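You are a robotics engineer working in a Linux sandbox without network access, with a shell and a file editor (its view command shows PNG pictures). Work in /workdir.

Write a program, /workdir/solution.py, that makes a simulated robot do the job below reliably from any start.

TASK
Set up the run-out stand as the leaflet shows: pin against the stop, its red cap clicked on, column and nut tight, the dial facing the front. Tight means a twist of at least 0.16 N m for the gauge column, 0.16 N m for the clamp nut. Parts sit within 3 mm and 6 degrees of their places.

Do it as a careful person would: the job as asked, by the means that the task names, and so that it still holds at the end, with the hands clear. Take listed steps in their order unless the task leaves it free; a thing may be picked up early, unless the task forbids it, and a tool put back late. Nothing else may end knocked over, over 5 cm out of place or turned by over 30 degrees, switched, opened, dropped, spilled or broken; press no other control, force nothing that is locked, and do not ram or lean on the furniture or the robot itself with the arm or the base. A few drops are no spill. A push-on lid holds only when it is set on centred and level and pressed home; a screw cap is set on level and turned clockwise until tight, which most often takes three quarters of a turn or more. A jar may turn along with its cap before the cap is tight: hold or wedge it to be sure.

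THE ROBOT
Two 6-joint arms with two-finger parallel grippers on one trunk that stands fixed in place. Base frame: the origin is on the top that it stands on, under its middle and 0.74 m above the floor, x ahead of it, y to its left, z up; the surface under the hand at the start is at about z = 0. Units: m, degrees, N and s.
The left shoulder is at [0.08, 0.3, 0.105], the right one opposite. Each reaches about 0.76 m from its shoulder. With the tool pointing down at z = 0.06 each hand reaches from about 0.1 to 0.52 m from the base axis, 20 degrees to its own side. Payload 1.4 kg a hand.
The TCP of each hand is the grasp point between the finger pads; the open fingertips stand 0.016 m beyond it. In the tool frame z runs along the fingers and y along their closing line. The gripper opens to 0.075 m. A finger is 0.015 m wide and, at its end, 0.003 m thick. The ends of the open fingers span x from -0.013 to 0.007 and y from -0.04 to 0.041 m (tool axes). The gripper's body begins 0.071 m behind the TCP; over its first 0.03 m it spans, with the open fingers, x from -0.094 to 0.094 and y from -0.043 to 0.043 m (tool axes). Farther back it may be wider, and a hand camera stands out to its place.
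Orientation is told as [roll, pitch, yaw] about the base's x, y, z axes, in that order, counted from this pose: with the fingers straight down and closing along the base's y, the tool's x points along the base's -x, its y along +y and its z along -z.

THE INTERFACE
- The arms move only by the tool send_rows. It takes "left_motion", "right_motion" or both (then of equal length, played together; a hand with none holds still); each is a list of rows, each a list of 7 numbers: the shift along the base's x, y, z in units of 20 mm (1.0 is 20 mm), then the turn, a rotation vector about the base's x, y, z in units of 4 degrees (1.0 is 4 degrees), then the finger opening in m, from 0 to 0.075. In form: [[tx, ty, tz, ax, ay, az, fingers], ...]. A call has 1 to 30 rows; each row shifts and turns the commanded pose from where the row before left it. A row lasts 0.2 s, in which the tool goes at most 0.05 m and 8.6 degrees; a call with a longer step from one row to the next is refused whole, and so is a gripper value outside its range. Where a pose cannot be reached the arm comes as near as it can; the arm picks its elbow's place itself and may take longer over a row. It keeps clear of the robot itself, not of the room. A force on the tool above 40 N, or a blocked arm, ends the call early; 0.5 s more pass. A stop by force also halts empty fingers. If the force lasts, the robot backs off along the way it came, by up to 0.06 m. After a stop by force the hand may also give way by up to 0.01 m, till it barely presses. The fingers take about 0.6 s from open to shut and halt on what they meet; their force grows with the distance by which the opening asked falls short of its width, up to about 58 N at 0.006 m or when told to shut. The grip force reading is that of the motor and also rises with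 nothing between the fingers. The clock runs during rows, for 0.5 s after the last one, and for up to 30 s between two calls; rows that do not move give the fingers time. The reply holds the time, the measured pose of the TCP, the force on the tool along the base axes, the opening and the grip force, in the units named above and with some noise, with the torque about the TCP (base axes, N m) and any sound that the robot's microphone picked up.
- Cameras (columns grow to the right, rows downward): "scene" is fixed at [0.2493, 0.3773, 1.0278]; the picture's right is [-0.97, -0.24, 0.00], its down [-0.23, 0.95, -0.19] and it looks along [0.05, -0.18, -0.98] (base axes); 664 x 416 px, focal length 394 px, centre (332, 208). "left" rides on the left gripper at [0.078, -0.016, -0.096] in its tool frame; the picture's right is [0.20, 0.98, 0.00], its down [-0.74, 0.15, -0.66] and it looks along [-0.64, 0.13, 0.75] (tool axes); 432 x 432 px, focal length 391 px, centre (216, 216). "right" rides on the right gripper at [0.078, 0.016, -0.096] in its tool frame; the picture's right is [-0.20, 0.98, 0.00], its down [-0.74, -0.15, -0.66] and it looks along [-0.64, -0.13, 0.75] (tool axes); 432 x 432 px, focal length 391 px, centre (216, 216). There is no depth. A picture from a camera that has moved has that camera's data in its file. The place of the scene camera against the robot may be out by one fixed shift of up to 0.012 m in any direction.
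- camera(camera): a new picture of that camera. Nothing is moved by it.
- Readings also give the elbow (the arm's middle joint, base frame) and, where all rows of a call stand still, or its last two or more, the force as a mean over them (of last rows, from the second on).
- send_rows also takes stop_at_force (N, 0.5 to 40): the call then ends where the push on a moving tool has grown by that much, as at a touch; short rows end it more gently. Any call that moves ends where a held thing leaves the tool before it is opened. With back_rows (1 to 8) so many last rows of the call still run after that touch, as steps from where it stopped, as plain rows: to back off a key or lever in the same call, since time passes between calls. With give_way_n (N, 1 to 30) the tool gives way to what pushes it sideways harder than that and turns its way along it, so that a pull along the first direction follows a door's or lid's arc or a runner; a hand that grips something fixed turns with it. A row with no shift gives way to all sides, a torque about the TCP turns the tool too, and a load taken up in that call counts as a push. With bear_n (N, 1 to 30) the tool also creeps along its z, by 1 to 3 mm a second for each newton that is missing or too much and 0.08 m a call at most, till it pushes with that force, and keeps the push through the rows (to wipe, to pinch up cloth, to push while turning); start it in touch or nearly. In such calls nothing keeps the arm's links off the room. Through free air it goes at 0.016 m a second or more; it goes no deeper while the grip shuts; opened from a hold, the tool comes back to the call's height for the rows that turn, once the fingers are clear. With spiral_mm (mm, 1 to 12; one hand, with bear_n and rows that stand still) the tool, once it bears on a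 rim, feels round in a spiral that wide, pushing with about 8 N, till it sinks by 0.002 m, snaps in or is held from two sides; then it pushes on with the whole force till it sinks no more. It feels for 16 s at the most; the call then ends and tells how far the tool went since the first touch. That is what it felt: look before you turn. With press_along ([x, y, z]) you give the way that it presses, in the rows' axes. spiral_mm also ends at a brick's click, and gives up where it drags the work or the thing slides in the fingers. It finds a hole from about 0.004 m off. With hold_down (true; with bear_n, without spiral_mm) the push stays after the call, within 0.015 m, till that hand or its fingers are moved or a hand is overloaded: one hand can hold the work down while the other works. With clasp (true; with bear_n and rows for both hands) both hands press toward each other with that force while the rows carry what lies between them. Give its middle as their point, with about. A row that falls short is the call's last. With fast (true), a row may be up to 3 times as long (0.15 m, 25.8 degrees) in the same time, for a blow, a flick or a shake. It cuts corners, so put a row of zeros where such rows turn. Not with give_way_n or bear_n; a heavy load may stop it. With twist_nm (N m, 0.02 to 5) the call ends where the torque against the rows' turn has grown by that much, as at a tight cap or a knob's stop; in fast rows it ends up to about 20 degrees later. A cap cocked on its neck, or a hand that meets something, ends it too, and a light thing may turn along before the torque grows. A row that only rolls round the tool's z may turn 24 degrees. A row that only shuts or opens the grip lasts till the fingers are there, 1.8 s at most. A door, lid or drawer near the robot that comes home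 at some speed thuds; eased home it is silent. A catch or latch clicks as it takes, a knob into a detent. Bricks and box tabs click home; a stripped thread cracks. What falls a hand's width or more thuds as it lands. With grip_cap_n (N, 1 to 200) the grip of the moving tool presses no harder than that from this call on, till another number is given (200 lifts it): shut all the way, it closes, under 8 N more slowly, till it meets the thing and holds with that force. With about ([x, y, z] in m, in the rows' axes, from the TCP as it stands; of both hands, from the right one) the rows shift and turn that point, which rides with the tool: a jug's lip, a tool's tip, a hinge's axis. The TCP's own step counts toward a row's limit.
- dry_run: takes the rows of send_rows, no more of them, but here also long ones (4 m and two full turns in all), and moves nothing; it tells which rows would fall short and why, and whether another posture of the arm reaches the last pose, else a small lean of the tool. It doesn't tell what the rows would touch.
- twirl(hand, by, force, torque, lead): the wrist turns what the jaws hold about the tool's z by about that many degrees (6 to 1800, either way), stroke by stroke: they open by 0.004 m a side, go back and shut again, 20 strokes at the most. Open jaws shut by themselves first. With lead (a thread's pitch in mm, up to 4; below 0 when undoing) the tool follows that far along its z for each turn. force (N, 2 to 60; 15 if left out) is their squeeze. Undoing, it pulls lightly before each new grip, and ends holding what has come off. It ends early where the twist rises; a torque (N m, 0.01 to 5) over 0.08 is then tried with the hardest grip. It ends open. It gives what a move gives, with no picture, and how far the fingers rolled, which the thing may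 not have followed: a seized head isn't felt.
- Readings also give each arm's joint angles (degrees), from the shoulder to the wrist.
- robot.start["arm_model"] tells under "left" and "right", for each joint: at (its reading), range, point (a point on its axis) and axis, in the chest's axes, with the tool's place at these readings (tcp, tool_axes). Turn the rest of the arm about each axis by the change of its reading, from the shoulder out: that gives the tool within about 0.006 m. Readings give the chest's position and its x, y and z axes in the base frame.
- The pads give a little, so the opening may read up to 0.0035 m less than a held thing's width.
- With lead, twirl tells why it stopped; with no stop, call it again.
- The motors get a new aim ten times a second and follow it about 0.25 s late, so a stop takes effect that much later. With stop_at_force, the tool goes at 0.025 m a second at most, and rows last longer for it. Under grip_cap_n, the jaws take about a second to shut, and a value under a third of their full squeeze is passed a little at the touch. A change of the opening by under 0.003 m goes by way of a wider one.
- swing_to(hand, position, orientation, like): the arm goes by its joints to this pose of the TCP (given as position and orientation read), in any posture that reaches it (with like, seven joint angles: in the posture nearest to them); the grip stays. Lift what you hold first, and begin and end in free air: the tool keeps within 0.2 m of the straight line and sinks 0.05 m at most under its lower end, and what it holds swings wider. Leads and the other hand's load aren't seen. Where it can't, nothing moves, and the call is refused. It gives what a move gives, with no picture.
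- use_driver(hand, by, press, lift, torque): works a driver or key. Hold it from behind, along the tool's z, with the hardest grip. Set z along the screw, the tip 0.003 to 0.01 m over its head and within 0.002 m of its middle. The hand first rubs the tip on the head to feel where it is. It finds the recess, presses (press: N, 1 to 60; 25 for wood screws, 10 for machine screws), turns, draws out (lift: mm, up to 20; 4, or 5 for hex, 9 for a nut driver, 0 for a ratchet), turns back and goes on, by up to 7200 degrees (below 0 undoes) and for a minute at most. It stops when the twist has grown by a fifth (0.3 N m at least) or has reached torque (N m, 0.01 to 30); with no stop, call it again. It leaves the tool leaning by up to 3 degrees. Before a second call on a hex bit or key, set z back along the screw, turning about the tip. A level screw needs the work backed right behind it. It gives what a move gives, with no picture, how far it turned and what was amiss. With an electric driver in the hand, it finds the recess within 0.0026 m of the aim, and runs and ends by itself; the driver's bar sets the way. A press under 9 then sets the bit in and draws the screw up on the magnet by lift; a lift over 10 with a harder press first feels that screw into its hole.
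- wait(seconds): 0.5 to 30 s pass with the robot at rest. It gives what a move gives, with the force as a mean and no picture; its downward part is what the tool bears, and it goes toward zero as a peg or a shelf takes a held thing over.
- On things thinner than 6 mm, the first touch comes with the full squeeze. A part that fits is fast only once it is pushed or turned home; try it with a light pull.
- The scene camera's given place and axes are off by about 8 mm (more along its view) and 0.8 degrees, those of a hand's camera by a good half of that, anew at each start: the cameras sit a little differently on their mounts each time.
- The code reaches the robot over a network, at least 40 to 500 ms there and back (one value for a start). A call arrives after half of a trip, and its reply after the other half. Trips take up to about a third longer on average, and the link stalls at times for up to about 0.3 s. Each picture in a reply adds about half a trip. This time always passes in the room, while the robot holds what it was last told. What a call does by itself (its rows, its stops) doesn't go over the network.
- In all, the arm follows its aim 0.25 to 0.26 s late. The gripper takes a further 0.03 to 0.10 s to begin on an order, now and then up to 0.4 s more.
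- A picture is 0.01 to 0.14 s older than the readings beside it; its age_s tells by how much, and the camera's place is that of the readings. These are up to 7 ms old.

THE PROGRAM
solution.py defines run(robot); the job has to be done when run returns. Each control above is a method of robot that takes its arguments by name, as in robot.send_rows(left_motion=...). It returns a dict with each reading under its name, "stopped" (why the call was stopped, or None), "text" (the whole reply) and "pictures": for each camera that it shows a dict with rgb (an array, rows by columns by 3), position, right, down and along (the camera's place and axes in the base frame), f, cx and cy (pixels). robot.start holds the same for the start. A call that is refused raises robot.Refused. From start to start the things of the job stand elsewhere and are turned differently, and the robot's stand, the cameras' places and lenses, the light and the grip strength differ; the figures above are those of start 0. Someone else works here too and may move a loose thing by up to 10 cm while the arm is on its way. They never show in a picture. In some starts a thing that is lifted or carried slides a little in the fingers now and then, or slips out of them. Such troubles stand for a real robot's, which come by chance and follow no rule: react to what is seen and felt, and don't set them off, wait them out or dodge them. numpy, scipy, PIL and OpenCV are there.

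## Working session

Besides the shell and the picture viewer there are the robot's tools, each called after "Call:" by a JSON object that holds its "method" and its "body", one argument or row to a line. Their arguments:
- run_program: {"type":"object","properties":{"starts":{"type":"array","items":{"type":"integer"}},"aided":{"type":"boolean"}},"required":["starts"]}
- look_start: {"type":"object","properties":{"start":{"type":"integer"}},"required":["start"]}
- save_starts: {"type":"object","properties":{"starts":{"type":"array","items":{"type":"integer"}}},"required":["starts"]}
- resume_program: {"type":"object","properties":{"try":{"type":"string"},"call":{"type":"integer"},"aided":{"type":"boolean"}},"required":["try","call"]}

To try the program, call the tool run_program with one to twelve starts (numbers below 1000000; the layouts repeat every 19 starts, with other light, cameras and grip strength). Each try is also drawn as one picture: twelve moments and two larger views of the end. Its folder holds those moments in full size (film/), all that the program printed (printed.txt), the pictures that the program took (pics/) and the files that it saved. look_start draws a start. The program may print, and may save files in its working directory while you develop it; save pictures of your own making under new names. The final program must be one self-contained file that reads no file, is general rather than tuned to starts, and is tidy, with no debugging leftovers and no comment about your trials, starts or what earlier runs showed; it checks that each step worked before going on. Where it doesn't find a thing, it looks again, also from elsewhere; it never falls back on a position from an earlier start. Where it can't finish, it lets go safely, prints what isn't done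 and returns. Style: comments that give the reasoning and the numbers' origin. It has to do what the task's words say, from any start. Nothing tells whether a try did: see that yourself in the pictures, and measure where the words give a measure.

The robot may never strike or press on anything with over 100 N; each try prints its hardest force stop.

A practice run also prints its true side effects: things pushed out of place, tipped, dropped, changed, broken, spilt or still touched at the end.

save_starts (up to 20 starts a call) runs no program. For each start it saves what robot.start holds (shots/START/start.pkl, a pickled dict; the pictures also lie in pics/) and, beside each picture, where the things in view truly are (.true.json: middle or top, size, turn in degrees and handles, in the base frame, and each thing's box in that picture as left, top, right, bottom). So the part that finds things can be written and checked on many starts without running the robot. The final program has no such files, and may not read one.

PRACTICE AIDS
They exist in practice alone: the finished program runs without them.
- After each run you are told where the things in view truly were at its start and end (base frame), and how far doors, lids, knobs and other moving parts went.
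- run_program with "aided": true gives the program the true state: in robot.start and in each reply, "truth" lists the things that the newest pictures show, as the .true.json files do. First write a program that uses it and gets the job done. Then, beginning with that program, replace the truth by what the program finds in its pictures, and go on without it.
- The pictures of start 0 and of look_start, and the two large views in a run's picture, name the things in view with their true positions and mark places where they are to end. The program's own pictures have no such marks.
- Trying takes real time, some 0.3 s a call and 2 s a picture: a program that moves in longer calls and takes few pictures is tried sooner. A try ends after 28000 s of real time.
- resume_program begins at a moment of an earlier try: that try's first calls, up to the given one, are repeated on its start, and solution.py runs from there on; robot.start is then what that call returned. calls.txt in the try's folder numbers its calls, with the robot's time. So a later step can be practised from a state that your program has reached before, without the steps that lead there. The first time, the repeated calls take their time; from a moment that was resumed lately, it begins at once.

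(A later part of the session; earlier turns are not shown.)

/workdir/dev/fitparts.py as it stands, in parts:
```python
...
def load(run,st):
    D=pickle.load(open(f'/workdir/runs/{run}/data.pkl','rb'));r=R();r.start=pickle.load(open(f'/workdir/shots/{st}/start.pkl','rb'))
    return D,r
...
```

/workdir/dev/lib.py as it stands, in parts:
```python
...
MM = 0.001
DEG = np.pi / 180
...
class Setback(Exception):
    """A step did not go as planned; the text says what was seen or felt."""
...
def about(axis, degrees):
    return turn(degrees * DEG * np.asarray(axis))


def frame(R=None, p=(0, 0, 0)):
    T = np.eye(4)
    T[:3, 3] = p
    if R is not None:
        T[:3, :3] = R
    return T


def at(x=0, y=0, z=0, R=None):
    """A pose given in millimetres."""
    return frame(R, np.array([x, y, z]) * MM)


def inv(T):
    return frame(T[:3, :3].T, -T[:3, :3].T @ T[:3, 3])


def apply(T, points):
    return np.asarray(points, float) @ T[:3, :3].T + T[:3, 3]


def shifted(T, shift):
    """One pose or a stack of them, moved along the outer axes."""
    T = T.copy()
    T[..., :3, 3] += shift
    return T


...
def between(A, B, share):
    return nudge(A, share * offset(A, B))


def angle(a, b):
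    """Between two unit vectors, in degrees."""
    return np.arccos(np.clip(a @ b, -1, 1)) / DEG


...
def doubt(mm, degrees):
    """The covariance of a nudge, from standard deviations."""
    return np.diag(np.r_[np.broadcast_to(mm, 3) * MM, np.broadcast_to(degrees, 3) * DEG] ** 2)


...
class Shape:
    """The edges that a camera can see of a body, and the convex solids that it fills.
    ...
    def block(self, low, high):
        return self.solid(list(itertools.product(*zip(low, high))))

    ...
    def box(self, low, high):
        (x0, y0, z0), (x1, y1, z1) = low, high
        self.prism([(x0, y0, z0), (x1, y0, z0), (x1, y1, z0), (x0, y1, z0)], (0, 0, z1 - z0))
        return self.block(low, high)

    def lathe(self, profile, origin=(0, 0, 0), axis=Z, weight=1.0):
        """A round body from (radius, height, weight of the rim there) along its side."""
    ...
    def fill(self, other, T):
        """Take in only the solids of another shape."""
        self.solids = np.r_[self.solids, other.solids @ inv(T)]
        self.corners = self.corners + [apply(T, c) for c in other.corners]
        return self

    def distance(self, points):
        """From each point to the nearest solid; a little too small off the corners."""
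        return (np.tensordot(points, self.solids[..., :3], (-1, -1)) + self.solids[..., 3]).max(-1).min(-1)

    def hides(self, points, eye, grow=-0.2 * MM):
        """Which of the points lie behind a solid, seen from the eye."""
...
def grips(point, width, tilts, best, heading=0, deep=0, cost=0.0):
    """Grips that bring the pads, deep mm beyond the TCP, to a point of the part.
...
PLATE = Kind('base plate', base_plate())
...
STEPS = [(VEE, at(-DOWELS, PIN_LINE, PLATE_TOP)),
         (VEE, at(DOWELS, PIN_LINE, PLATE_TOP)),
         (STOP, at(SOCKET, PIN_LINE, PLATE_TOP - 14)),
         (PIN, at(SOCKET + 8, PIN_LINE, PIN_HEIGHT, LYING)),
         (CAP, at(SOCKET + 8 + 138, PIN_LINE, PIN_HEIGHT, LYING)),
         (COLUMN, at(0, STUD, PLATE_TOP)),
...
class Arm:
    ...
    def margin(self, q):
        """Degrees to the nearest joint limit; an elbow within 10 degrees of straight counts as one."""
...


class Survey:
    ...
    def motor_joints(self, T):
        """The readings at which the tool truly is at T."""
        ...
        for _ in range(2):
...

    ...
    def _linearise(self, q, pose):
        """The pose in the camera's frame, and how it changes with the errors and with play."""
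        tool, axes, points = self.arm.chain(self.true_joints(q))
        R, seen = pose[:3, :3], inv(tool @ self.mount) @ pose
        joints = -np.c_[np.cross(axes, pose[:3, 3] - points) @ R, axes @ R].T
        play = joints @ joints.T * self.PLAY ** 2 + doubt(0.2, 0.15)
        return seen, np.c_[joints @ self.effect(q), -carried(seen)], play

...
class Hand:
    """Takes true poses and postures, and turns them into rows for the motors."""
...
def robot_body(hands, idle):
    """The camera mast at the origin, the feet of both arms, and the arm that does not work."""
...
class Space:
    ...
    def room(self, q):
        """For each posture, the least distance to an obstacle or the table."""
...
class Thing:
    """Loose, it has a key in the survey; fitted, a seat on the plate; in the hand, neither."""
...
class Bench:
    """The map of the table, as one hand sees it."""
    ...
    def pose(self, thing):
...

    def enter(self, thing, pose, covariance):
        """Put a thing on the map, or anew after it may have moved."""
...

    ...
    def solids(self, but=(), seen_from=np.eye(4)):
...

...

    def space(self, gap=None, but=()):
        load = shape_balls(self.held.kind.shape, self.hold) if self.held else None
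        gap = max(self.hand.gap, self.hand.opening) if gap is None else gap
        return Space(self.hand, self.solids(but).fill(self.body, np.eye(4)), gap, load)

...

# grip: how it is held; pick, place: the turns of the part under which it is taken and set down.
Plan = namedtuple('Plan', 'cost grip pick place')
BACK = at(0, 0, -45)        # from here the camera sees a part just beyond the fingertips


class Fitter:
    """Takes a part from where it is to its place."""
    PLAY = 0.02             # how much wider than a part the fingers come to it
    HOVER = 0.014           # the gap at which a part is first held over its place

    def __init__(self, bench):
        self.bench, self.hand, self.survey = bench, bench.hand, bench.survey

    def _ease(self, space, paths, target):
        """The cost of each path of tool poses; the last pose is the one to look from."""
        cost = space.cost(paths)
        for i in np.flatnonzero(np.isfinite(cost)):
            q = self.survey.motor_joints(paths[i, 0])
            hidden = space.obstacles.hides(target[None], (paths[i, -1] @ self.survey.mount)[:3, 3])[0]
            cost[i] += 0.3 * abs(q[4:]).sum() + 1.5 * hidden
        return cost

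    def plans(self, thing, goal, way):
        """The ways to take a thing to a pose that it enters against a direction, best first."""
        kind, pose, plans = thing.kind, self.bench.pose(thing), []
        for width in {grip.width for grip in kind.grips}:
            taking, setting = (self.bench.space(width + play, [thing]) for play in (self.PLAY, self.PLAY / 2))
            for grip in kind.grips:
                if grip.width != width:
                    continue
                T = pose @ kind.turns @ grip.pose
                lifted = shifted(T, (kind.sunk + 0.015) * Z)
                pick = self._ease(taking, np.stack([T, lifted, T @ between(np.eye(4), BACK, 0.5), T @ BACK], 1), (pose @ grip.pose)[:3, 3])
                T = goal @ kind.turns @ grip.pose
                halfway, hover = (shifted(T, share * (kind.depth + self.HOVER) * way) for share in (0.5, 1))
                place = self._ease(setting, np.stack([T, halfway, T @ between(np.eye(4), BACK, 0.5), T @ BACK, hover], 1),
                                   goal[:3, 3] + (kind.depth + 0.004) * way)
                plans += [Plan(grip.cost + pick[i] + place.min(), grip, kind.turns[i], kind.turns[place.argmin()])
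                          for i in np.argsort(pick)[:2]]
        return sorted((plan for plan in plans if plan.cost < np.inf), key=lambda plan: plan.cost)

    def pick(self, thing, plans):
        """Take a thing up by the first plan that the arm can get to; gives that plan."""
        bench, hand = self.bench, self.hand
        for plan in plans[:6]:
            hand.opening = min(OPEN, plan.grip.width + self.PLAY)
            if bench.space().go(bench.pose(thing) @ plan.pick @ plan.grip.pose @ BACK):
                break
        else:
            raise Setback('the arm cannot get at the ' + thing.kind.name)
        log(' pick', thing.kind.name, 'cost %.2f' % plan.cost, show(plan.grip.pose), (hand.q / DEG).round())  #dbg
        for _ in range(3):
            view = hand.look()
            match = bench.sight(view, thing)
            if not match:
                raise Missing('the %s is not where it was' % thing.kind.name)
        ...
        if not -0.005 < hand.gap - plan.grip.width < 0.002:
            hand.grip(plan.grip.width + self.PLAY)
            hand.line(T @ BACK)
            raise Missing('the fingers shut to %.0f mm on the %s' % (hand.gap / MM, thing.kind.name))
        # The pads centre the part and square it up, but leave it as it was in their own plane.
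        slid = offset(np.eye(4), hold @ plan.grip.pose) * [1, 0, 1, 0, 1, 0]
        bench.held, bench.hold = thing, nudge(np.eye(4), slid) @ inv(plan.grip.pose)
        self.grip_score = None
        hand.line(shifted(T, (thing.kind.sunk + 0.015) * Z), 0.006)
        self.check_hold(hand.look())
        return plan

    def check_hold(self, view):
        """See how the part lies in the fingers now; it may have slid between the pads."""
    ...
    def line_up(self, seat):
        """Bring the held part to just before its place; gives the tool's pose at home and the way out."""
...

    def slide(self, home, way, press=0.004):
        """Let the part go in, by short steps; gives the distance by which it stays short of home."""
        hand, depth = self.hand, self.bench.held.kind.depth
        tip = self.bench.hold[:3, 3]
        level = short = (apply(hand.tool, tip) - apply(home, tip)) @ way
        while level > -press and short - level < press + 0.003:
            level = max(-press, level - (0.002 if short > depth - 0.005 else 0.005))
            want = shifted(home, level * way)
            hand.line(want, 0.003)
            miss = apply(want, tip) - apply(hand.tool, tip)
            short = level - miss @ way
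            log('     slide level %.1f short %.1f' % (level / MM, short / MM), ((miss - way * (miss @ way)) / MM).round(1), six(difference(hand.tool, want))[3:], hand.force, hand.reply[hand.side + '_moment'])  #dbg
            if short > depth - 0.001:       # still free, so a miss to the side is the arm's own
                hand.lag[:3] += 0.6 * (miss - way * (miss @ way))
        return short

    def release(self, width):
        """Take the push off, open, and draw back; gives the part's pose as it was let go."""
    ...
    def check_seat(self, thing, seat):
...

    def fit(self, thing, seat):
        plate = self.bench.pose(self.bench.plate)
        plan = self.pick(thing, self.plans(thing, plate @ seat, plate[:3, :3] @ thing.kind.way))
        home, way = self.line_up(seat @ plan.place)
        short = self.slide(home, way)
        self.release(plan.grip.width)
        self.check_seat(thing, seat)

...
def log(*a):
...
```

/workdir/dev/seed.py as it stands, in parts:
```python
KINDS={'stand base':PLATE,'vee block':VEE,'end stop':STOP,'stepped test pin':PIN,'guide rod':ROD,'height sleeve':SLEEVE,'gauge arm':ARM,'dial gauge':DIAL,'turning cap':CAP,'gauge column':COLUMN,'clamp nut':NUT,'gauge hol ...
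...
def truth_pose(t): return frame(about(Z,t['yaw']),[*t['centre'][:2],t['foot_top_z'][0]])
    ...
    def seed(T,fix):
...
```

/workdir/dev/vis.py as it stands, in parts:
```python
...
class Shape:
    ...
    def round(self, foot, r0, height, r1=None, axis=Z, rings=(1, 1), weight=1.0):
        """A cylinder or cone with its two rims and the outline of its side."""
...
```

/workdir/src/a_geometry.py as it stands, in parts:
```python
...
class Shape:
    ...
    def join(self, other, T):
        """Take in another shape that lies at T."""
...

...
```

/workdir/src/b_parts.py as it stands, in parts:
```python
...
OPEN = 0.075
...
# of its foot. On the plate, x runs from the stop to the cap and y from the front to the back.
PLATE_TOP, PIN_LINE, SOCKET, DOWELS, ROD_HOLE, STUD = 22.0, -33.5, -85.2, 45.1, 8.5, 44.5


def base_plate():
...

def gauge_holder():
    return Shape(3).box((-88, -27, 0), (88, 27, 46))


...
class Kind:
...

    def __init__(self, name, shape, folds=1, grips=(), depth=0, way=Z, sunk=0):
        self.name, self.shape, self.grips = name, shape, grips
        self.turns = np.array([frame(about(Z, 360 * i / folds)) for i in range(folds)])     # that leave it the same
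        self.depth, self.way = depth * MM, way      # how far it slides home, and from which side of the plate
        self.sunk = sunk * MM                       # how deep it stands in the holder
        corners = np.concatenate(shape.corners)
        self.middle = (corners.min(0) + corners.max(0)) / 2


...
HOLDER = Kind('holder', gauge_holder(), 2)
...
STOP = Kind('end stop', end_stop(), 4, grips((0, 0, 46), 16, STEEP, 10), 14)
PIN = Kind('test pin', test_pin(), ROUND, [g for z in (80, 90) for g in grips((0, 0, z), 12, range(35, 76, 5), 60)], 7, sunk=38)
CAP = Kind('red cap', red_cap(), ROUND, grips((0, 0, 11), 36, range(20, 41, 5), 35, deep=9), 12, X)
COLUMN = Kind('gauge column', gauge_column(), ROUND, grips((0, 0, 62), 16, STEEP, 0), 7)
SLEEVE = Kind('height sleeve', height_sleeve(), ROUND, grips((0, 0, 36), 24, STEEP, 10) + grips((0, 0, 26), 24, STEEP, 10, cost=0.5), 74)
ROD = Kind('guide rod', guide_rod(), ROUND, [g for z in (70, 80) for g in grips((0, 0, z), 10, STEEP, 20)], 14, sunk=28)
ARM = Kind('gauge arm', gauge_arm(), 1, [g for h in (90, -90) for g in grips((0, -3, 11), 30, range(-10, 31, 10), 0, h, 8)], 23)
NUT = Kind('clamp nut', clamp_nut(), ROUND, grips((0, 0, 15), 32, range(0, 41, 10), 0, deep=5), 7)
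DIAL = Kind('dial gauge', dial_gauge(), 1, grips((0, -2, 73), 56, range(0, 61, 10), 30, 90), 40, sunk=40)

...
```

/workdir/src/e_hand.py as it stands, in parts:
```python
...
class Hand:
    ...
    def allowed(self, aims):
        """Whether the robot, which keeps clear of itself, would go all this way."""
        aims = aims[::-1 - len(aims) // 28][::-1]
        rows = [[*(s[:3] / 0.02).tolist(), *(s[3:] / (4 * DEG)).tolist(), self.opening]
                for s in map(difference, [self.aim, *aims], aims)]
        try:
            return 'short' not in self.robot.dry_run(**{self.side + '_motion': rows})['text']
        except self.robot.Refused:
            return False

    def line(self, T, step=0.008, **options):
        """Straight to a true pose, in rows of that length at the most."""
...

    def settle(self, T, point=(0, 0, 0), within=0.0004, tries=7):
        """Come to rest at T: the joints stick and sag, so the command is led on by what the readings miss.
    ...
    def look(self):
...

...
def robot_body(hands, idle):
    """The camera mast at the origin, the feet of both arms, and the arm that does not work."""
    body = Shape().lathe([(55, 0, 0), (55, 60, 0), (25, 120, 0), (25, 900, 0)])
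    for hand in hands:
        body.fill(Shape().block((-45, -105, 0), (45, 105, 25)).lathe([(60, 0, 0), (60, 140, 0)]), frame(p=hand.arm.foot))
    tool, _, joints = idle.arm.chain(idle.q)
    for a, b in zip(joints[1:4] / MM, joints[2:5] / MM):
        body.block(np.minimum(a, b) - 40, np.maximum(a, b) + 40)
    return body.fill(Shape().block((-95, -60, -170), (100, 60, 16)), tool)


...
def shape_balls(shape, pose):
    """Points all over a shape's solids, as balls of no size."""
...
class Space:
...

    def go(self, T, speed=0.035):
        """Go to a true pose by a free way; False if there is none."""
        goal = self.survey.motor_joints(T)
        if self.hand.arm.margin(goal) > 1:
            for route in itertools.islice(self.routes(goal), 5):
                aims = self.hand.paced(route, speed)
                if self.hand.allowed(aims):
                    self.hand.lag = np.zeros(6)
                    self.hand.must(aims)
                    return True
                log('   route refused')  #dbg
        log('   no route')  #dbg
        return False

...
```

```bash
cd /workdir/dev; cat > t11.py <<'E'
from lib import *
import pickle,json,glob,time,sys
exec(open('/workdir/dev/seed.py').read())
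class R: pass
def world(s):
    r=R();r.start=pickle.load(open(f'/workdir/shots/{s}/start.pkl','rb'));T={}
    for f in glob.glob(f'/workdir/shots/{s}/pics/*true.json'):
        for t in json.load(open(f))['things']: T[t['name']+str(t['centre'])]=t
    hands=[Hand(r,x) for x in('left','right')];h,idle=hands if s not in(10,14,15) else hands[::-1]
    idle.q=np.r_[idle.q[0],np.radians([-25,95,85,0,0])]
    b=Bench(h,robot_body(hands,idle))
    for t in T.values():
        k=KINDS.get(t['name'])
        if k: b.enter(b.plate if k is PLATE else Thing(k),truth_pose(t),doubt(1,1))
    return b
def why(b,sp,paths):
    q=b.survey.motor_joints(paths);m=b.hand.arm.margin(q);rm=sp.room(np.nan_to_num(q).reshape(-1,6)).reshape(m.shape)*1000
    i=np.argmax(np.minimum(m.min(1),rm.min(1)));return '%s %s %s'%(m[i].round().astype(int),rm[i].round().astype(int),np.nan_to_num(q[i,0]/DEG).round().astype(int))
if __name__=='__main__':
  for a in sys.argv[1:]:
    s,n=map(int,a.split(':'));b=world(s)
    for kind,seat in STEPS[:n]:
        th=[t for t in b.things if t.kind is kind and t.seat is None]
        if th: th[0].seat=seat
    kind,seat=STEPS[n];th=[t for t in b.things if t.kind is kind and t.seat is None][0];P=b.pose(b.plate);way=P[:3,:3]@kind.way;print('start',s,kind.name)
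    for g in kind.grips[::max(1,len(kind.grips)//4)]:
        T=b.pose(th)@kind.turns@g.pose;A=why(b,b.space(g.width+.02,[th]),np.stack([T,shifted(T,(kind.sunk+.015)*Z),T@BACK],1))
        T=P@seat@kind.turns@g.pose;B=why(b,b.space(g.width+.01,[th]),np.stack([T,shifted(T,(kind.depth+.014)*way),T@BACK],1))
        print('  tilt',round(angle(-Z,g.pose[:3,2])),'pick',A,'| place',B)
E
python3 t11.py 4:3 8:3 0:4 11:4 14:4 2:8 12:8 8:10 10:1
```

```text
start 4 test pin
  tilt 35 pick [48 36 40] [26 33 40] [ -7  18  81  54 -23 -38] | place [23 18 10] [-9 -4  7] [-61  23 108  79 -49  53]
  tilt 55 pick [39 39 37] [28 37 29] [-15  17  90  44 -49 -54] | place [31 34 37] [-7  3  9] [-60  -7 131  43 -43  64]
  tilt 75 pick [33 40 27] [19 28 29] [  9   5 128 -26  31   9] | place [30 25 19] [ 2 13 24] [-46   1 109  72 -15  82]
  tilt 50 pick [44 38 39] [29 37 40] [-13  17  84  52 -44 -55] | place [27 22 14] [-8  6 17] [-59  14 109  75 -37  63]
  tilt 70 pick [38 46 33] [27 28 33] [  9   2 123 -12  29  12] | place [15 19 20] [-6  4  7] [-58 -27 146  23 -33  73]
start 8 test pin
  tilt 35 pick [58 46 50] [35 38 40] [  0  13  89  44  -9 -14] | place [-1 -1 13] [-9 -4 -2] [-57 -36 158  35 -51 119]
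  tilt 55 pick [54 56 52] [26 26 40] [ 12   6 107  20  32  26] | place [ 2  2 15] [-7  3  9] [-52  -9 133  70 -43 116]
  tilt 75 pick [36 42 31] [19 27 31] [ 16   6 125 -21  43  15] | place [ 5  5 -1] [-6  6 12] [-47  11 114  92 -33 113]
  tilt 50 pick [59 59 56] [27 31 40] [ 10   7 100  30  29  28] | place [-1 -1 18] [-8  4  3] [-51 -40 148  54 -36 119]
  tilt 70 pick [31 31 26] [25 28 40] [ 19   9 110   9  57  34] | place [8 6 1] [-6  4  6] [-51   9 118  90 -35 110]
start 0 red cap
  tilt 20 pick [38 35 28] [ 3  7 20] [-71  11 102  63  20  80] | place [-18 -24 -29] [-30 -12 -18] [-67  57  67 120 -43   3]
  tilt 25 pick [47 43 36] [ 3 10 10] [-68   7 108  55  23  66] | place [-18 -23 -27] [-30 -16  -8] [-70  54  73 119 -58 -42]
  tilt 30 pick [49 45 37] [2 7 6] [-66   6 110  53  28  68] | place [-11 -16 -20] [-26 -12  -1] [-71  50  79 112 -60 -37]
  tilt 35 pick [48 47 38] [2 5 3] [-63   6 112  51  33  70] | place [-14 -19 -22] [-22 -14  -1] [-73  50  83 115 -67 -56]
  tilt 40 pick [34 36 36] [ 2 17 16] [-65  -6 127  26  25  34] | place [ 6  0 -7] [-17 -13   5] [-73  39  90  96 -63 -24]
start 11 red cap
  tilt 20 pick [13 13  9] [ 3 15 21] [-75   6 108  71  19 105] | place [-10 -15 -19] [ -8 -15  -8] [-70  49  85 112 -47 -12]
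  tilt 25 pick [9 9 5] [ 3 12 14] [-71   8 107  74  24 109] | place [ -4  -9 -14] [-10  -9  -4] [-71  44  88 106 -48  -7]
  tilt 30 pick [21 21 15] [ 2 17 32] [-68   6 110  68  30  97] | place [ 1 -4 -9] [-8 -3  9] [-71  39  91 101 -47  -2]
  tilt 35 pick [17 17 10] [ 2 17 30] [-65   7 110  70  34 101] | place [ 6  2 -4] [ 1  3 18] [-72  34  95  95 -47   3]
  tilt 40 pick [12 12  5] [ 2 17 28] [-62  10 109  72  39 106] | place [13  8  1] [ 1  1 22] [-75  29 102  89 -54  -7]
start 14 red cap
  tilt 20 pick [14 14 11] [ 3 18 29] [ -18   25   83   77  -19 -104] | place [-99 -99 -99] [40 40 40] [ -8   0   0   0 -24   9]
  tilt 25 pick [11 11  8] [ 3 18 28] [ -20   27   81   79  -24 -107] | place [-99 -99 -99] [40 40 40] [ -8   0   0   0 -23  11]
  tilt 30 pick [7 7 4] [ 2 17 26] [ -22   29   79   82  -28 -111] | place [-99 -99 -99] [40 40 40] [ -8   0   0   0 -22  14]
  tilt 35 pick [11 11  6] [ 2 13 19] [ -5  29  80  81  34 107] | place [-99 -99 -99] [40 40 40] [ -8   0   0   0 -21  16]
  tilt 40 pick [17 17 12] [ 2 17 21] [ -27   27   85   75  -40 -101] | place [-99 -99 -99] [40 40 40] [ -8   0   0   0 -20  18]
start 2 gauge arm
  tilt 10 pick [28 27 20] [-4  0 22] [-86 -17 133  70  -8  57] | place [ 4 -5 -8] [15 28 35] [-25  24  68  98   1  -3]
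  tilt 10 pick [26 26 18] [-4  2 22] [-64 -28 135  71  10  79] | place [25 17 15] [15 27 34] [-26   5  89  76  -1  -4]
  tilt 30 pick [11 11  2] [-1  3 21] [-38 -23 134  77  29 107] | place [47 39 37] [15 26 29] [-27 -14 109  54  -2  -4]
  tilt 0 pick [25 26 18] [ 2  3 24] [-40 -27 136  71   0 -77] | place [-57 -57 -57] [15 28 36] [-27  -4  99  86   0 175]
  tilt 20 pick [14 14  8] [-2  3 19] [ -66  -25  134   76  -19 -104] | place [-59 -59 -59] [15 27 32] [-26  14  79 107   1 177]
start 12 gauge arm
  tilt 10 pick [30 26 19] [-10 -10   3] [-79  -8 127  71  -4  20] | place [ 3 -5 -8] [14 28 31] [-38  25  66  99   0   2]
  tilt 10 pick [24 28 23] [-28 -28 -12] [-70 -31 137  66   5  29] | place [25 17 15] [15 27 34] [-38   6  87  76   0   2]
  tilt 30 pick [16 19 19] [-27 -27 -28] [-50 -52 145  67  23  46] | place [48 39 38] [15 26 30] [-38 -12 108  54   1   2]
  tilt 0 pick [-14 -14 -14] [-26 -26  -8] [ -52  -42  142   80    0 -132] | place [-60 -60 -60] [15 28 34] [ -38   -3   98   85    0 -178]
  tilt 20 pick [-35 -35 -37] [-4  0 15] [ -71  -20  132   86   -9 -153] | place [-60 -60 -60] [15 27 26] [ -38   16   77  108   -1 -178]
start 8 dial gauge
  tilt 0 pick [-99 -99 -99] [40 40 40] [ 1  0  0  0  0 63] | place [ 9 -3 -1] [18 40 40] [-20  -6  94  92   0  54]
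  tilt 10 pick [-99 -99 -99] [40 40 40] [ 4  0  0  0  9 66] | place [13  1  2] [18 40 40] [-14 -11  97  89   9  59]
  tilt 20 pick [-99 -99 -99] [40 40 40] [ 7  0  0  0 19 68] | place [15  3  4] [18 40 40] [ -7 -15 100  87  18  65]
  tilt 30 pick [-99 -99 -99] [40 40 40] [10  0  0  0 28 69] | place [16  4  4] [18 40 40] [  0 -17 103  86  29  72]
  tilt 40 pick [-99 -99 -99] [40 40 40] [13  0  0  0 38 70] | place [16  4  2] [18 40 40] [  8 -18 106  86  40  80]
  tilt 50 pick [  7 -99 -99] [40 40 40] [16 60 17 88 48 71] | place [13  1 -4] [18 40 40] [ 16 -16 108  88  50  90]
  tilt 60 pick [ 22 -99   9] [40 40 40] [18 55 32 77 59 71] | place [  8  -5 -11] [19 40 40] [ 22 -13 110  94  59 103]
start 10 vee block
  tilt 10 pick [29 25 17] [-1 -1 20] [ 64  -4 121  73  -2   9] | place [30 26 21] [10 27 38] [ 25  14  95  71  10 -88]
  tilt 20 pick [22 26 27] [-45 -45 -24] [ 70 -39 139  61   5  14] | place [14 14 11] [ 9 26 40] [  10   16   89   80  -19 -104]
  tilt 50 pick [-57 -57 -58] [11 25 33] [  63   15  111  105   -6 -175] | place [18 18  9] [-7  2 16] [ 30  18  95  76  50 100]
  tilt 10 pick [27 28 20] [ 0  2 25] [ 74 -27 134  70  -9 -71] | place [38 33 29] [ 6 23 40] [ 13  15  92  63  -2 -10]
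  tilt 40 pick [ 7  7 -6] [-2  4 16] [  39  -20  134   79  -38 -111] | place [37 41 38] [ 6 23 35] [  9  -8 124  25  -9 -11]
```

```bash
cd /workdir; python3 - <<'E'
p='/workdir/src/b_parts.py';s=open(p).read()
s=s.replace("[g for z in (80, 90) for g in grips((0, 0, z), 12, range(35, 76, 5), 60)]","[g for z in (66, 76, 88) for g in grips((0, 0, z), 12, range(35, 76, 10), 60, deep=6)]")
s=s.replace("grips((0, 0, 11), 36, range(20, 41, 5), 35, deep=9)","grips((0, 0, 11), 36, (0, 20, 30, 35, 40, 50, 60, 70, 80), 70, deep=9)")
s=s.replace("[g for h in (90, -90) for g in grips((0, -3, 11), 30, range(-10, 31, 10), 0, h, 8)]","[g for h in (90, -90) for y in (-3, -25, 20) for g in grips((0, y, 11), 30, range(-20, 31, 10), 0, h, 8, abs(y) / 20)]")
s=s.replace("grips((0, -2, 73), 56, range(0, 61, 10), 30, 90)","grips((0, -2, 73), 56, range(0, 61, 10), 30, 90) + [g for h in (0, 180) for g in grips((0, 0, 75), 20, range(0, 61, 10), 30, h, cost=1)]")
open(p,'w').write(s)
p='/workdir/src/e_hand.py';s=open(p).read()
s=s.replace("block((-45, -105, 0), (45, 105, 25)).lathe([(60, 0, 0), (60, 140, 0)])","block((-38, -101, 0), (38, 101, 22)).lathe([(45, 0, 0), (45, 140, 0)])")
s=s.replace('''    def go(self, T, speed=0.035):
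        """Go to a true pose by a free way; False if there is none."""''','''    def go(self, T, speed=0.035, then=()):
        """Go to a true pose by a free way, if the robot would also go on from there to further poses."""''')
s=s.replace("if self.hand.allowed(aims):","if self.hand.allowed([*aims[::-1 - len(aims) // 24][::-1], *map(self.hand.reading, then)]):")
s=s.replace("        aims = aims[::-1 - len(aims) // 28][::-1]\n","")
open(p,'w').write(s)

p='/workdir/src/h_fitter.py';s=open(p).read()
a=s.index('# grip: how it is held');b=s.index('class Fitter')
s=s[:a]+'''BACK = at(0, 0, -45)        # from here the camera sees a part just beyond the fingertips
PLAY = 0.02                 # how much wider than a part the fingers come to it
HOVER = 0.014               # the gap at which a part is first held over its place

# A place for a part: its pose, the direction from which it is entered, and how far the part slides in.
Place = namedtuple('Place', 'pose way depth')
# One carry: the grip, and the turns of the part under which it is taken and set down.
Carry = namedtuple('Carry', 'cost grip taken set')


class Planner:
    """Finds grips that serve at both ends of a carry, and rests for a change of grip where there are none."""
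    REGRIP = 7.0        # the cost of one more carry

    def __init__(self, bench, thing):
        self.bench, self.kind, self.survey = bench, thing.kind, bench.survey
        self.spaces = {(width, play): bench.space(width + play, [thing], False)
                       for width in {grip.width for grip in thing.kind.grips} for play in (PLAY, PLAY / 2)}
        self.liking = np.array([grip.cost for grip in thing.kind.grips])

    def access(self, place, play):
        """For each grip and each turn of the part, what it costs to have the hand on it at a place."""
        costs = []
        for grip in self.kind.grips:
            space, T = self.spaces[grip.width, play], place.pose @ self.kind.turns @ grip.pose
            out = (place.depth + HOVER) * place.way
            cost = space.cost(np.stack([T, shifted(T, out / 2), shifted(T, out), T @ between(np.eye(4), BACK, 0.5), T @ BACK], 1))
            for i in np.flatnonzero(np.isfinite(cost)):
                eye = (T[i] @ BACK @ self.survey.mount)[:3, 3]
                cost[i] += 1.5 * space.obstacles.hides(T[i:i + 1, :3, 3], eye)[0] + 0.3 * abs(self.survey.motor_joints(T[i])[4:]).sum()
            costs.append(cost)
        return np.array(costs)

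    def carries(self, taking, setting, weight):
        total = taking + (setting.min(1) + weight * self.liking)[:, None]
        return [Carry(total[g, i], self.kind.grips[g], self.kind.turns[i], self.kind.turns[setting[g].argmin()])
                for g, i in zip(*np.unravel_index(np.argsort(total, None)[:20], total.shape)) if total[g, i] < np.inf]

    def first_leg(self, start, goal):
        """The place to which the part goes next, and the carries to there, best first."""
        taking, setting = self.access(start, PLAY), self.access(goal, PLAY / 2)
        direct = self.carries(taking, setting, 1)
        best = direct[0].cost if direct else np.inf
        if best < self.REGRIP + 1:
            return goal, direct
        rests = self.bench.rests(self.kind)
        tables = [self.access(rest, PLAY) for rest in rests]
        holds = np.array([table.min(1) for table in tables])
        onward = (holds + setting.min(1) + self.liking).min(1)
        hops = (holds[:, None] + holds + 0.2 * self.liking).min(2) + self.REGRIP
        for _ in range(2):
            onward = np.minimum(onward, (hops + onward).min(1))
        totals = (holds + taking.min(1) + 0.2 * self.liking).min(1) + self.REGRIP + onward
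        log(' plan', self.kind.name, 'direct %.1f' % best, 'via', np.sort(totals)[:4])  #dbg
        # Each leg pays again for the little room that a flat part leaves the fingertips; that is no reason against it.
        if totals.min() - 4 < best:
            return rests[totals.argmin()], self.carries(taking, tables[totals.argmin()], 0.2)
        return goal, direct


'''+s[b:]
a=s.index('    PLAY = 0.02             # how much wider');b=s.index('    def __init__(self, bench):\n        self.bench, self.hand')
s=s[:a]+'\n'+s[b:]
a=s.index('    def _ease');b=s.index('    def pick(')
s=s[:a]+s[b:]
s=s.replace('self.PLAY','PLAY').replace('self.HOVER','HOVER').replace('plan.pick','plan.taken').replace('plan.place','plan.set')
s=s.replace('''        for plan in plans[:6]:
            hand.opening = min(OPEN, plan.grip.width + PLAY)
            if bench.space().go(bench.pose(thing) @ plan.taken @ plan.grip.pose @ BACK):
''','''        rise = (bench.sunk(thing) + HOVER) * Z
        for plan in plans:
            hand.opening, T = min(OPEN, plan.grip.width + PLAY), bench.pose(thing) @ plan.taken @ plan.grip.pose
            if bench.space().go(T @ BACK, then=[T, shifted(T, rise)]):
''').replace("hand.line(shifted(T, (thing.kind.sunk + 0.015) * Z), 0.006)","hand.line(shifted(T, rise), 0.006)")
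s=s.replace("def slide(self, home, way, press=0.004):","def slide(self, home, way, depth, press=0.004):").replace('''        hand, depth = self.hand, self.bench.held.kind.depth
        tip = self.bench.hold[:3, 3]
''','''        hand, tip = self.hand, self.bench.hold[:3, 3]
''')
a=s.index('    def fit(self')
s=s[:a]+'''    def set_down(self, pose, width):
        """Stand the held part on a rest."""
        bench, hand, thing = self.bench, self.hand, self.bench.held
        if not bench.space().go(shifted(pose @ inv(bench.hold), HOVER * Z), 0.025):
            raise Setback('the arm cannot set the %s down' % thing.kind.name)
        self.check_hold(hand.look())
        home = pose @ inv(bench.hold)
        hand.settle(shifted(home, 0.004 * Z), within=0.001)
        self.slide(home, Z, 0, 0.002)
        left = self.release(width)
        bench.enter(thing, frame(pose[:3, :3], [*left[:2, 3], pose[2, 3]]), doubt(1.5, 1))

    def fit(self, thing, seat):
        bench, kind = self.bench, thing.kind
        for _ in range(4):
            plate = bench.pose(bench.plate)
            goal = Place(plate @ seat, plate[:3, :3] @ kind.way, kind.depth)
            place, carries = Planner(bench, thing).first_leg(Place(bench.pose(thing), Z, bench.sunk(thing)), goal)
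            plan = self.pick(thing, carries)
            if place is goal:
                break
            self.set_down(place.pose @ plan.set, plan.grip.width)
        home, way = self.line_up(seat @ plan.set)
        short = self.slide(home, way, kind.depth, 0.012 if kind is CAP else 0.004)
        self.release(plan.grip.width)
        self.check_seat(thing, seat)
'''
open(p,'w').write(s)

p='/workdir/src/f_bench.py';s=open(p).read()
s=s.replace('''    def space(self, gap=None, but=()):
        load = shape_balls(self.held.kind.shape, self.hold) if self.held else None
''','''    def sunk(self, thing):
        """How far a thing must rise to be out of the holder."""
        holder = [other for other in self.things if other.kind is HOLDER]
        foot = self.pose(thing)[:3, 3]
        inside = holder and HOLDER.shape.distance(apply(inv(self.pose(holder[0])), foot)) < -0.003
        return HOLDER_TOP * MM - foot[2] if inside else 0.0

    def rests(self, kind):
        """Places where a part can stand while the hand takes a new grip."""
        obstacles = self.solids([thing for thing in self.things if thing.kind is kind and thing.seat is None][:1]).fill(self.body, np.eye(4))
        ring = [self.hand.arm.foot + r * about(Z, a)[:, 0] for r in (0.22, 0.28, 0.34) for a in range(-100, 101, 8)]
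        room = np.minimum(obstacles.distance(np.array(ring) + 0.01 * Z), 0.11) - 0.01 * abs(np.array(ring)[:, 1] - self.pose(self.plate)[1, 3])
        spot = ring[room.argmax()]
        poses = [frame(about(Z, a), spot) for a in np.arange(0, 360 / len(kind.turns), 45)]
        if kind in (CAP, NUT):      # up on the holder, the hand can come at a flat part from the side
            poses += [self.pose(thing) @ at(x, 0, HOLDER_TOP) for thing in self.things if thing.kind is HOLDER for x in (-62, 62)]
        middle = kind.middle + [0, 0, 0.005]
        return [Place(pose, Z, 0) for pose in poses if obstacles.distance(apply(pose, middle)) > 0.008]

    def space(self, gap=None, but=(), loaded=True):
        load = shape_balls(self.held.kind.shape, self.hold) if self.held and loaded else None
''')
open(p,'w').write(s)
p='/workdir/src/b_parts.py';s=open(p).read()
s=s.replace(", sunk=38)",")").replace(", sunk=28)",")").replace(", sunk=40)",")").replace(", way=Z, sunk=0)",", way=Z)").replace("        self.sunk = sunk * MM                       # how deep it stands in the holder\n","")
s=s.replace("def gauge_holder():\n    return Shape(3).box((-88, -27, 0), (88, 27, 46))","def gauge_holder():\n    return Shape(3).box((-88, -27, 0), (88, 27, HOLDER_TOP))").replace("8.5, 44.5\n","8.5, 44.5\nHOLDER_TOP = 46.0\n")
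open(p,'w').write(s)
E
python3 dev/build.py dev/seed.py dev/x3.py; cd dev; cat > t10.py <<'E'
from t11 import *
import lib
lib.log=lambda *a:None
for s in range(19):
    b=world(s);out=[];t0=time.time()
    for kind,seat in STEPS:
        th=[t for t in b.things if t.kind is kind and t.seat is None]
        if not th: out.append('    -    ');continue
        th=th[0];P=b.pose(b.plate);goal=Place(P@seat,P[:3,:3]@kind.way,kind.depth);tag=''
        for _ in range(3):
            pl,c=Planner(b,th).first_leg(Place(b.pose(th),Z,b.sunk(th)),goal)
            if pl is goal: break
            tag+='H' if pl.pose[2,3]>0.03 else 'T';b.enter(th,pl.pose,doubt(1,1))
        th.seat=seat
        out.append('%1s%4.1f/%3d'%(tag,c[0].cost,round(angle(-Z,c[0].grip.pose[:3,2]))) if c else '   NONE  ')
    print('%2d'%s,*out,round(time.time()-t0,1))
E
python3 t10.py
```

```text
 0   0.7/  0   0.7/  0   0.6/ 10   1.3/ 75 H 4.9/ 70   0.4/  0   1.6/ 10   0.5/ 30   3.0/  0   2.6/ 10   0.2/ 30 3.0
 1   1.2/ 20   0.8/  0   0.5/ 10   1.7/ 75   5.8/ 35   0.1/  0   1.5/ 10   0.2/ 20   2.8/  0   2.7/ 10   1.1/ 40 2.2
 2   0.7/  0   0.8/  0   0.6/ 10   1.4/ 75   6.0/ 50     -       0.0/ 10   0.5/ 30   3.7/ 10   2.6/ 10   1.0/ 40 1.9
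 3   0.7/ 10   0.9/  0   0.4/ 10   2.1/ 75   5.5/ 50   0.4/ 10   1.6/ 10   0.1/ 20   2.7/  0   2.6/ 10   0.2/ 30 2.8
 4   0.7/  0   1.2/  0   0.4/ 10   1.6/ 75   5.8/ 40   0.5/ 10   1.5/ 10   0.1/ 20   2.9/  0   2.7/ 10   0.4/ 30 2.0
 5   0.6/  0   0.6/  0   0.9/ 10   1.8/ 75   5.8/ 40   0.4/  0   1.5/ 10   0.6/ 30   2.8/  0   2.7/ 10   1.7/ 50 1.9
 6   0.7/  0   0.7/  0     -       1.9/ 75   5.8/ 35   0.5/ 10   1.5/ 10   0.2/ 20   3.7/ 10   2.9/ 10   1.0/ 40 2.4
 7   0.8/  0   0.8/  0   0.6/ 10   1.5/ 75   5.6/ 50   0.5/ 10   2.1/ 20   0.2/ 20 T 3.4/ 10   3.4/ 10   1.2/ 40 2.8
 8   0.5/  0   0.7/  0   0.5/ 20    NONE     5.9/ 35   0.1/  0   1.6/ 10   0.3/ 20   2.7/  0   2.9/ 10   1.4/ 30 2.5
 9   0.5/  0   1.0/  0   0.4/ 10   1.7/ 75   5.8/ 40   0.0/  0   1.5/ 10   0.1/ 20   2.6/  0   2.7/ 10   0.4/ 30 2.1
10   0.8/  0   1.1/ 10   0.6/ 10   1.4/ 75   6.0/ 50   0.8/ 20   2.7/ 40   0.0/ 20   3.6/ 10   3.5/ 20   0.2/ 30 2.0
11   0.6/  0   0.8/  0   0.6/ 10   1.4/ 75   5.7/ 50   0.1/  0   1.5/ 10   0.0/ 20   3.5/  0   2.6/ 10   1.2/ 40 2.7
12   0.9/  0   0.8/  0   0.5/ 10   1.4/ 75 H 5.0/ 60   0.5/ 10   1.5/ 10   0.0/ 20 T 3.0/  0   2.6/ 10   0.0/ 30 3.0
13   2.0/ 20   0.8/  0   0.6/ 10   1.7/ 75   6.3/ 40   0.5/  0   1.5/ 10     -       2.8/  0   2.6/ 10   1.8/ 50 1.9
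14   1.3/  0   0.5/ 10   0.7/ 10   1.6/ 75 H 5.1/ 70   0.9/ 20   1.9/ 20   0.3/ 20   3.2/  0   2.9/ 10   0.9/ 20 2.1
15   0.7/  0   0.6/  0   0.5/ 10   1.5/ 75   6.3/ 50   0.8/ 20   2.4/ 30   0.2/ 20   3.6/ 10   3.1/ 10   0.3/ 30 1.5
16   0.6/  0   0.9/ 10   0.4/ 10   1.9/ 75   6.2/ 40   0.5/ 10   1.5/ 10   0.2/ 20   2.6/  0   2.7/ 10   1.2/ 40 1.9
17   0.8/  0   1.0/  0   1.0/ 20   1.7/ 75   5.6/ 50   0.8/ 20   1.8/ 10   0.5/ 30   3.6/ 10   3.1/ 10   0.7/ 40 1.7
18   0.6/  0   0.8/  0   1.2/ 30    NONE     6.1/ 50   0.4/  0   2.9/ 30   0.7/ 30   4.5/  0   3.0/ 10   1.9/ 50 2.1
```

```bash
cd /workdir/dev; cat > t12.py <<'E'
from t11 import *
for s in (8,18,5,7):
    b=world(s)
    for kind,seat in STEPS[:3]:
        th=[t for t in b.things if t.kind is kind and t.seat is None]
        if th: th[0].seat=seat
    kind,seat=STEPS[3];th=[t for t in b.things if t.kind is kind][0];P=b.pose(b.plate)
    tl=[-85,-75,-60,25,35,45,55,65,75,85,95];zs=(58,66,76,88,98)
    kind.grips=[g for z in zs for g in grips((0,0,z),12,tl,60,deep=6)];kind.turns=np.array([frame(about(Z,a)) for a in np.arange(0,360,7.5)])
    pl=Planner(b,th);A=pl.access(Place(b.pose(th),Z,b.sunk(th)),PLAY).min(1).reshape(5,-1);B=pl.access(Place(P@seat,Z,kind.depth),PLAY/2).min(1).reshape(5,-1)
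    print(s,tl)
    for z,a,c in zip(zs,A,B): print(z,' '.join('%4.1f'%x for x in a),'|',' '.join('%4.1f'%x for x in c))
E
python3 t12.py
```

```text
8 [-85, -75, -60, 25, 35, 45, 55, 65, 75, 85, 95]
58  inf  inf  0.7  0.0  0.0  0.1  0.2  0.2  inf  inf  inf |  4.3  3.2  2.5  inf  inf  inf  inf  inf  inf  inf  inf
66  inf  1.3  0.7  0.0  0.0  0.1  0.2  0.2  0.4  inf  inf |  1.2  0.5  0.1  inf  inf  inf  inf  inf  inf  inf  inf
76  inf  0.8  0.8  0.0  0.0  0.0  0.2  0.2  0.3  inf  inf |  0.1  0.1  0.1  inf  inf  inf  inf  inf  inf  inf  inf
88  inf  0.9  0.8  0.0  0.0  0.0  0.2  0.2  0.3  0.3  inf |  0.1  0.1  0.2  inf  inf  inf  inf  inf  inf  inf  inf
98  inf  0.8  0.8  0.0  0.0  0.0  0.0  0.2  0.2  0.3  inf |  1.8  2.5  3.7  inf  inf  inf  inf  inf  inf  inf  inf
18 [-85, -75, -60, 25, 35, 45, 55, 65, 75, 85, 95]
58  inf  inf  2.4  0.0  0.0  0.2  0.2  0.2  inf  inf  inf |  4.4  3.3  2.7  inf  inf  inf  inf  inf  3.4  inf  inf
66  inf  inf  0.8  0.0  0.0  0.2  0.2  0.2  0.4  inf  inf |  1.3  0.6  0.2  inf  inf  inf  inf  inf  inf  inf  inf
76  inf  1.7  0.8  0.0  0.0  0.0  0.2  0.2  0.2  inf  inf |  0.2  0.2  0.3  inf  inf  inf  inf  inf  inf  inf  inf
88  inf  1.4  0.8  0.0  0.0  0.0  0.2  0.2  0.2  0.3  inf |  0.2  0.2  0.3  inf  inf  inf  inf  inf  inf  inf  inf
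98  inf  0.9  0.8  0.0  0.0  0.0  0.0  0.2  0.2  0.3  inf |  1.8  2.6  3.8  inf  inf  inf  inf  inf  inf  inf  inf
5 [-85, -75, -60, 25, 35, 45, 55, 65, 75, 85, 95]
58  inf  inf  2.6  0.0  0.0  0.0  0.2  0.3  inf  inf  inf |  4.5  3.3  2.7  inf  inf  inf  inf  3.0  2.2  2.2  inf
66  inf  3.5  0.8  0.0  0.0  0.0  0.1  0.3  0.5  inf  inf |  1.3  0.6  0.3  inf  inf  inf  inf  2.1  0.8  1.0  inf
76  inf  1.0  0.8  0.0  0.0  0.0  0.1  0.2  0.3  inf  inf |  0.2  0.2  0.3  inf  inf  inf  inf  4.8  0.9  0.9  inf
88  inf  0.9  0.8  0.0  0.0  0.0  0.0  0.2  0.3  0.3  inf |  0.2  0.2  0.4  inf  inf  inf  inf  inf  4.6  2.5  inf
98  inf  0.9  0.8  0.0  0.0  0.0  0.0  0.1  0.2  0.3  inf |  1.9  2.7  3.9  inf  inf  inf  inf  inf  inf  inf  inf
7 [-85, -75, -60, 25, 35, 45, 55, 65, 75, 85, 95]
58  inf  inf  3.0  0.0  0.0  0.0  0.0  0.0  inf  inf  inf |  4.5  3.4  2.8  inf  inf  inf  inf  3.0  2.1  1.6  inf
66  inf  3.4  0.8  0.0  0.0  0.0  0.0  0.0  0.2  inf  inf |  1.4  0.7  0.4  inf  inf  inf  inf  2.1  0.7  0.7  1.5
76  inf  0.9  0.8  0.0  0.0  0.0  0.0  0.0  0.0  inf  inf |  0.3  0.3  0.4  inf  inf  inf  inf  4.8  0.9  0.6  1.2
88  inf  0.9  0.8  0.0  0.0  0.0  0.0  0.0  0.0  0.1  inf |  0.3  0.3  0.5  inf  inf  inf  inf  inf  4.6  2.2  1.9
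98  inf  0.9  0.8  0.0  0.0  0.0  0.0  0.0  0.0  0.0  inf |  1.9  2.8  3.9  inf  inf  inf  inf  inf  inf  inf  inf
```

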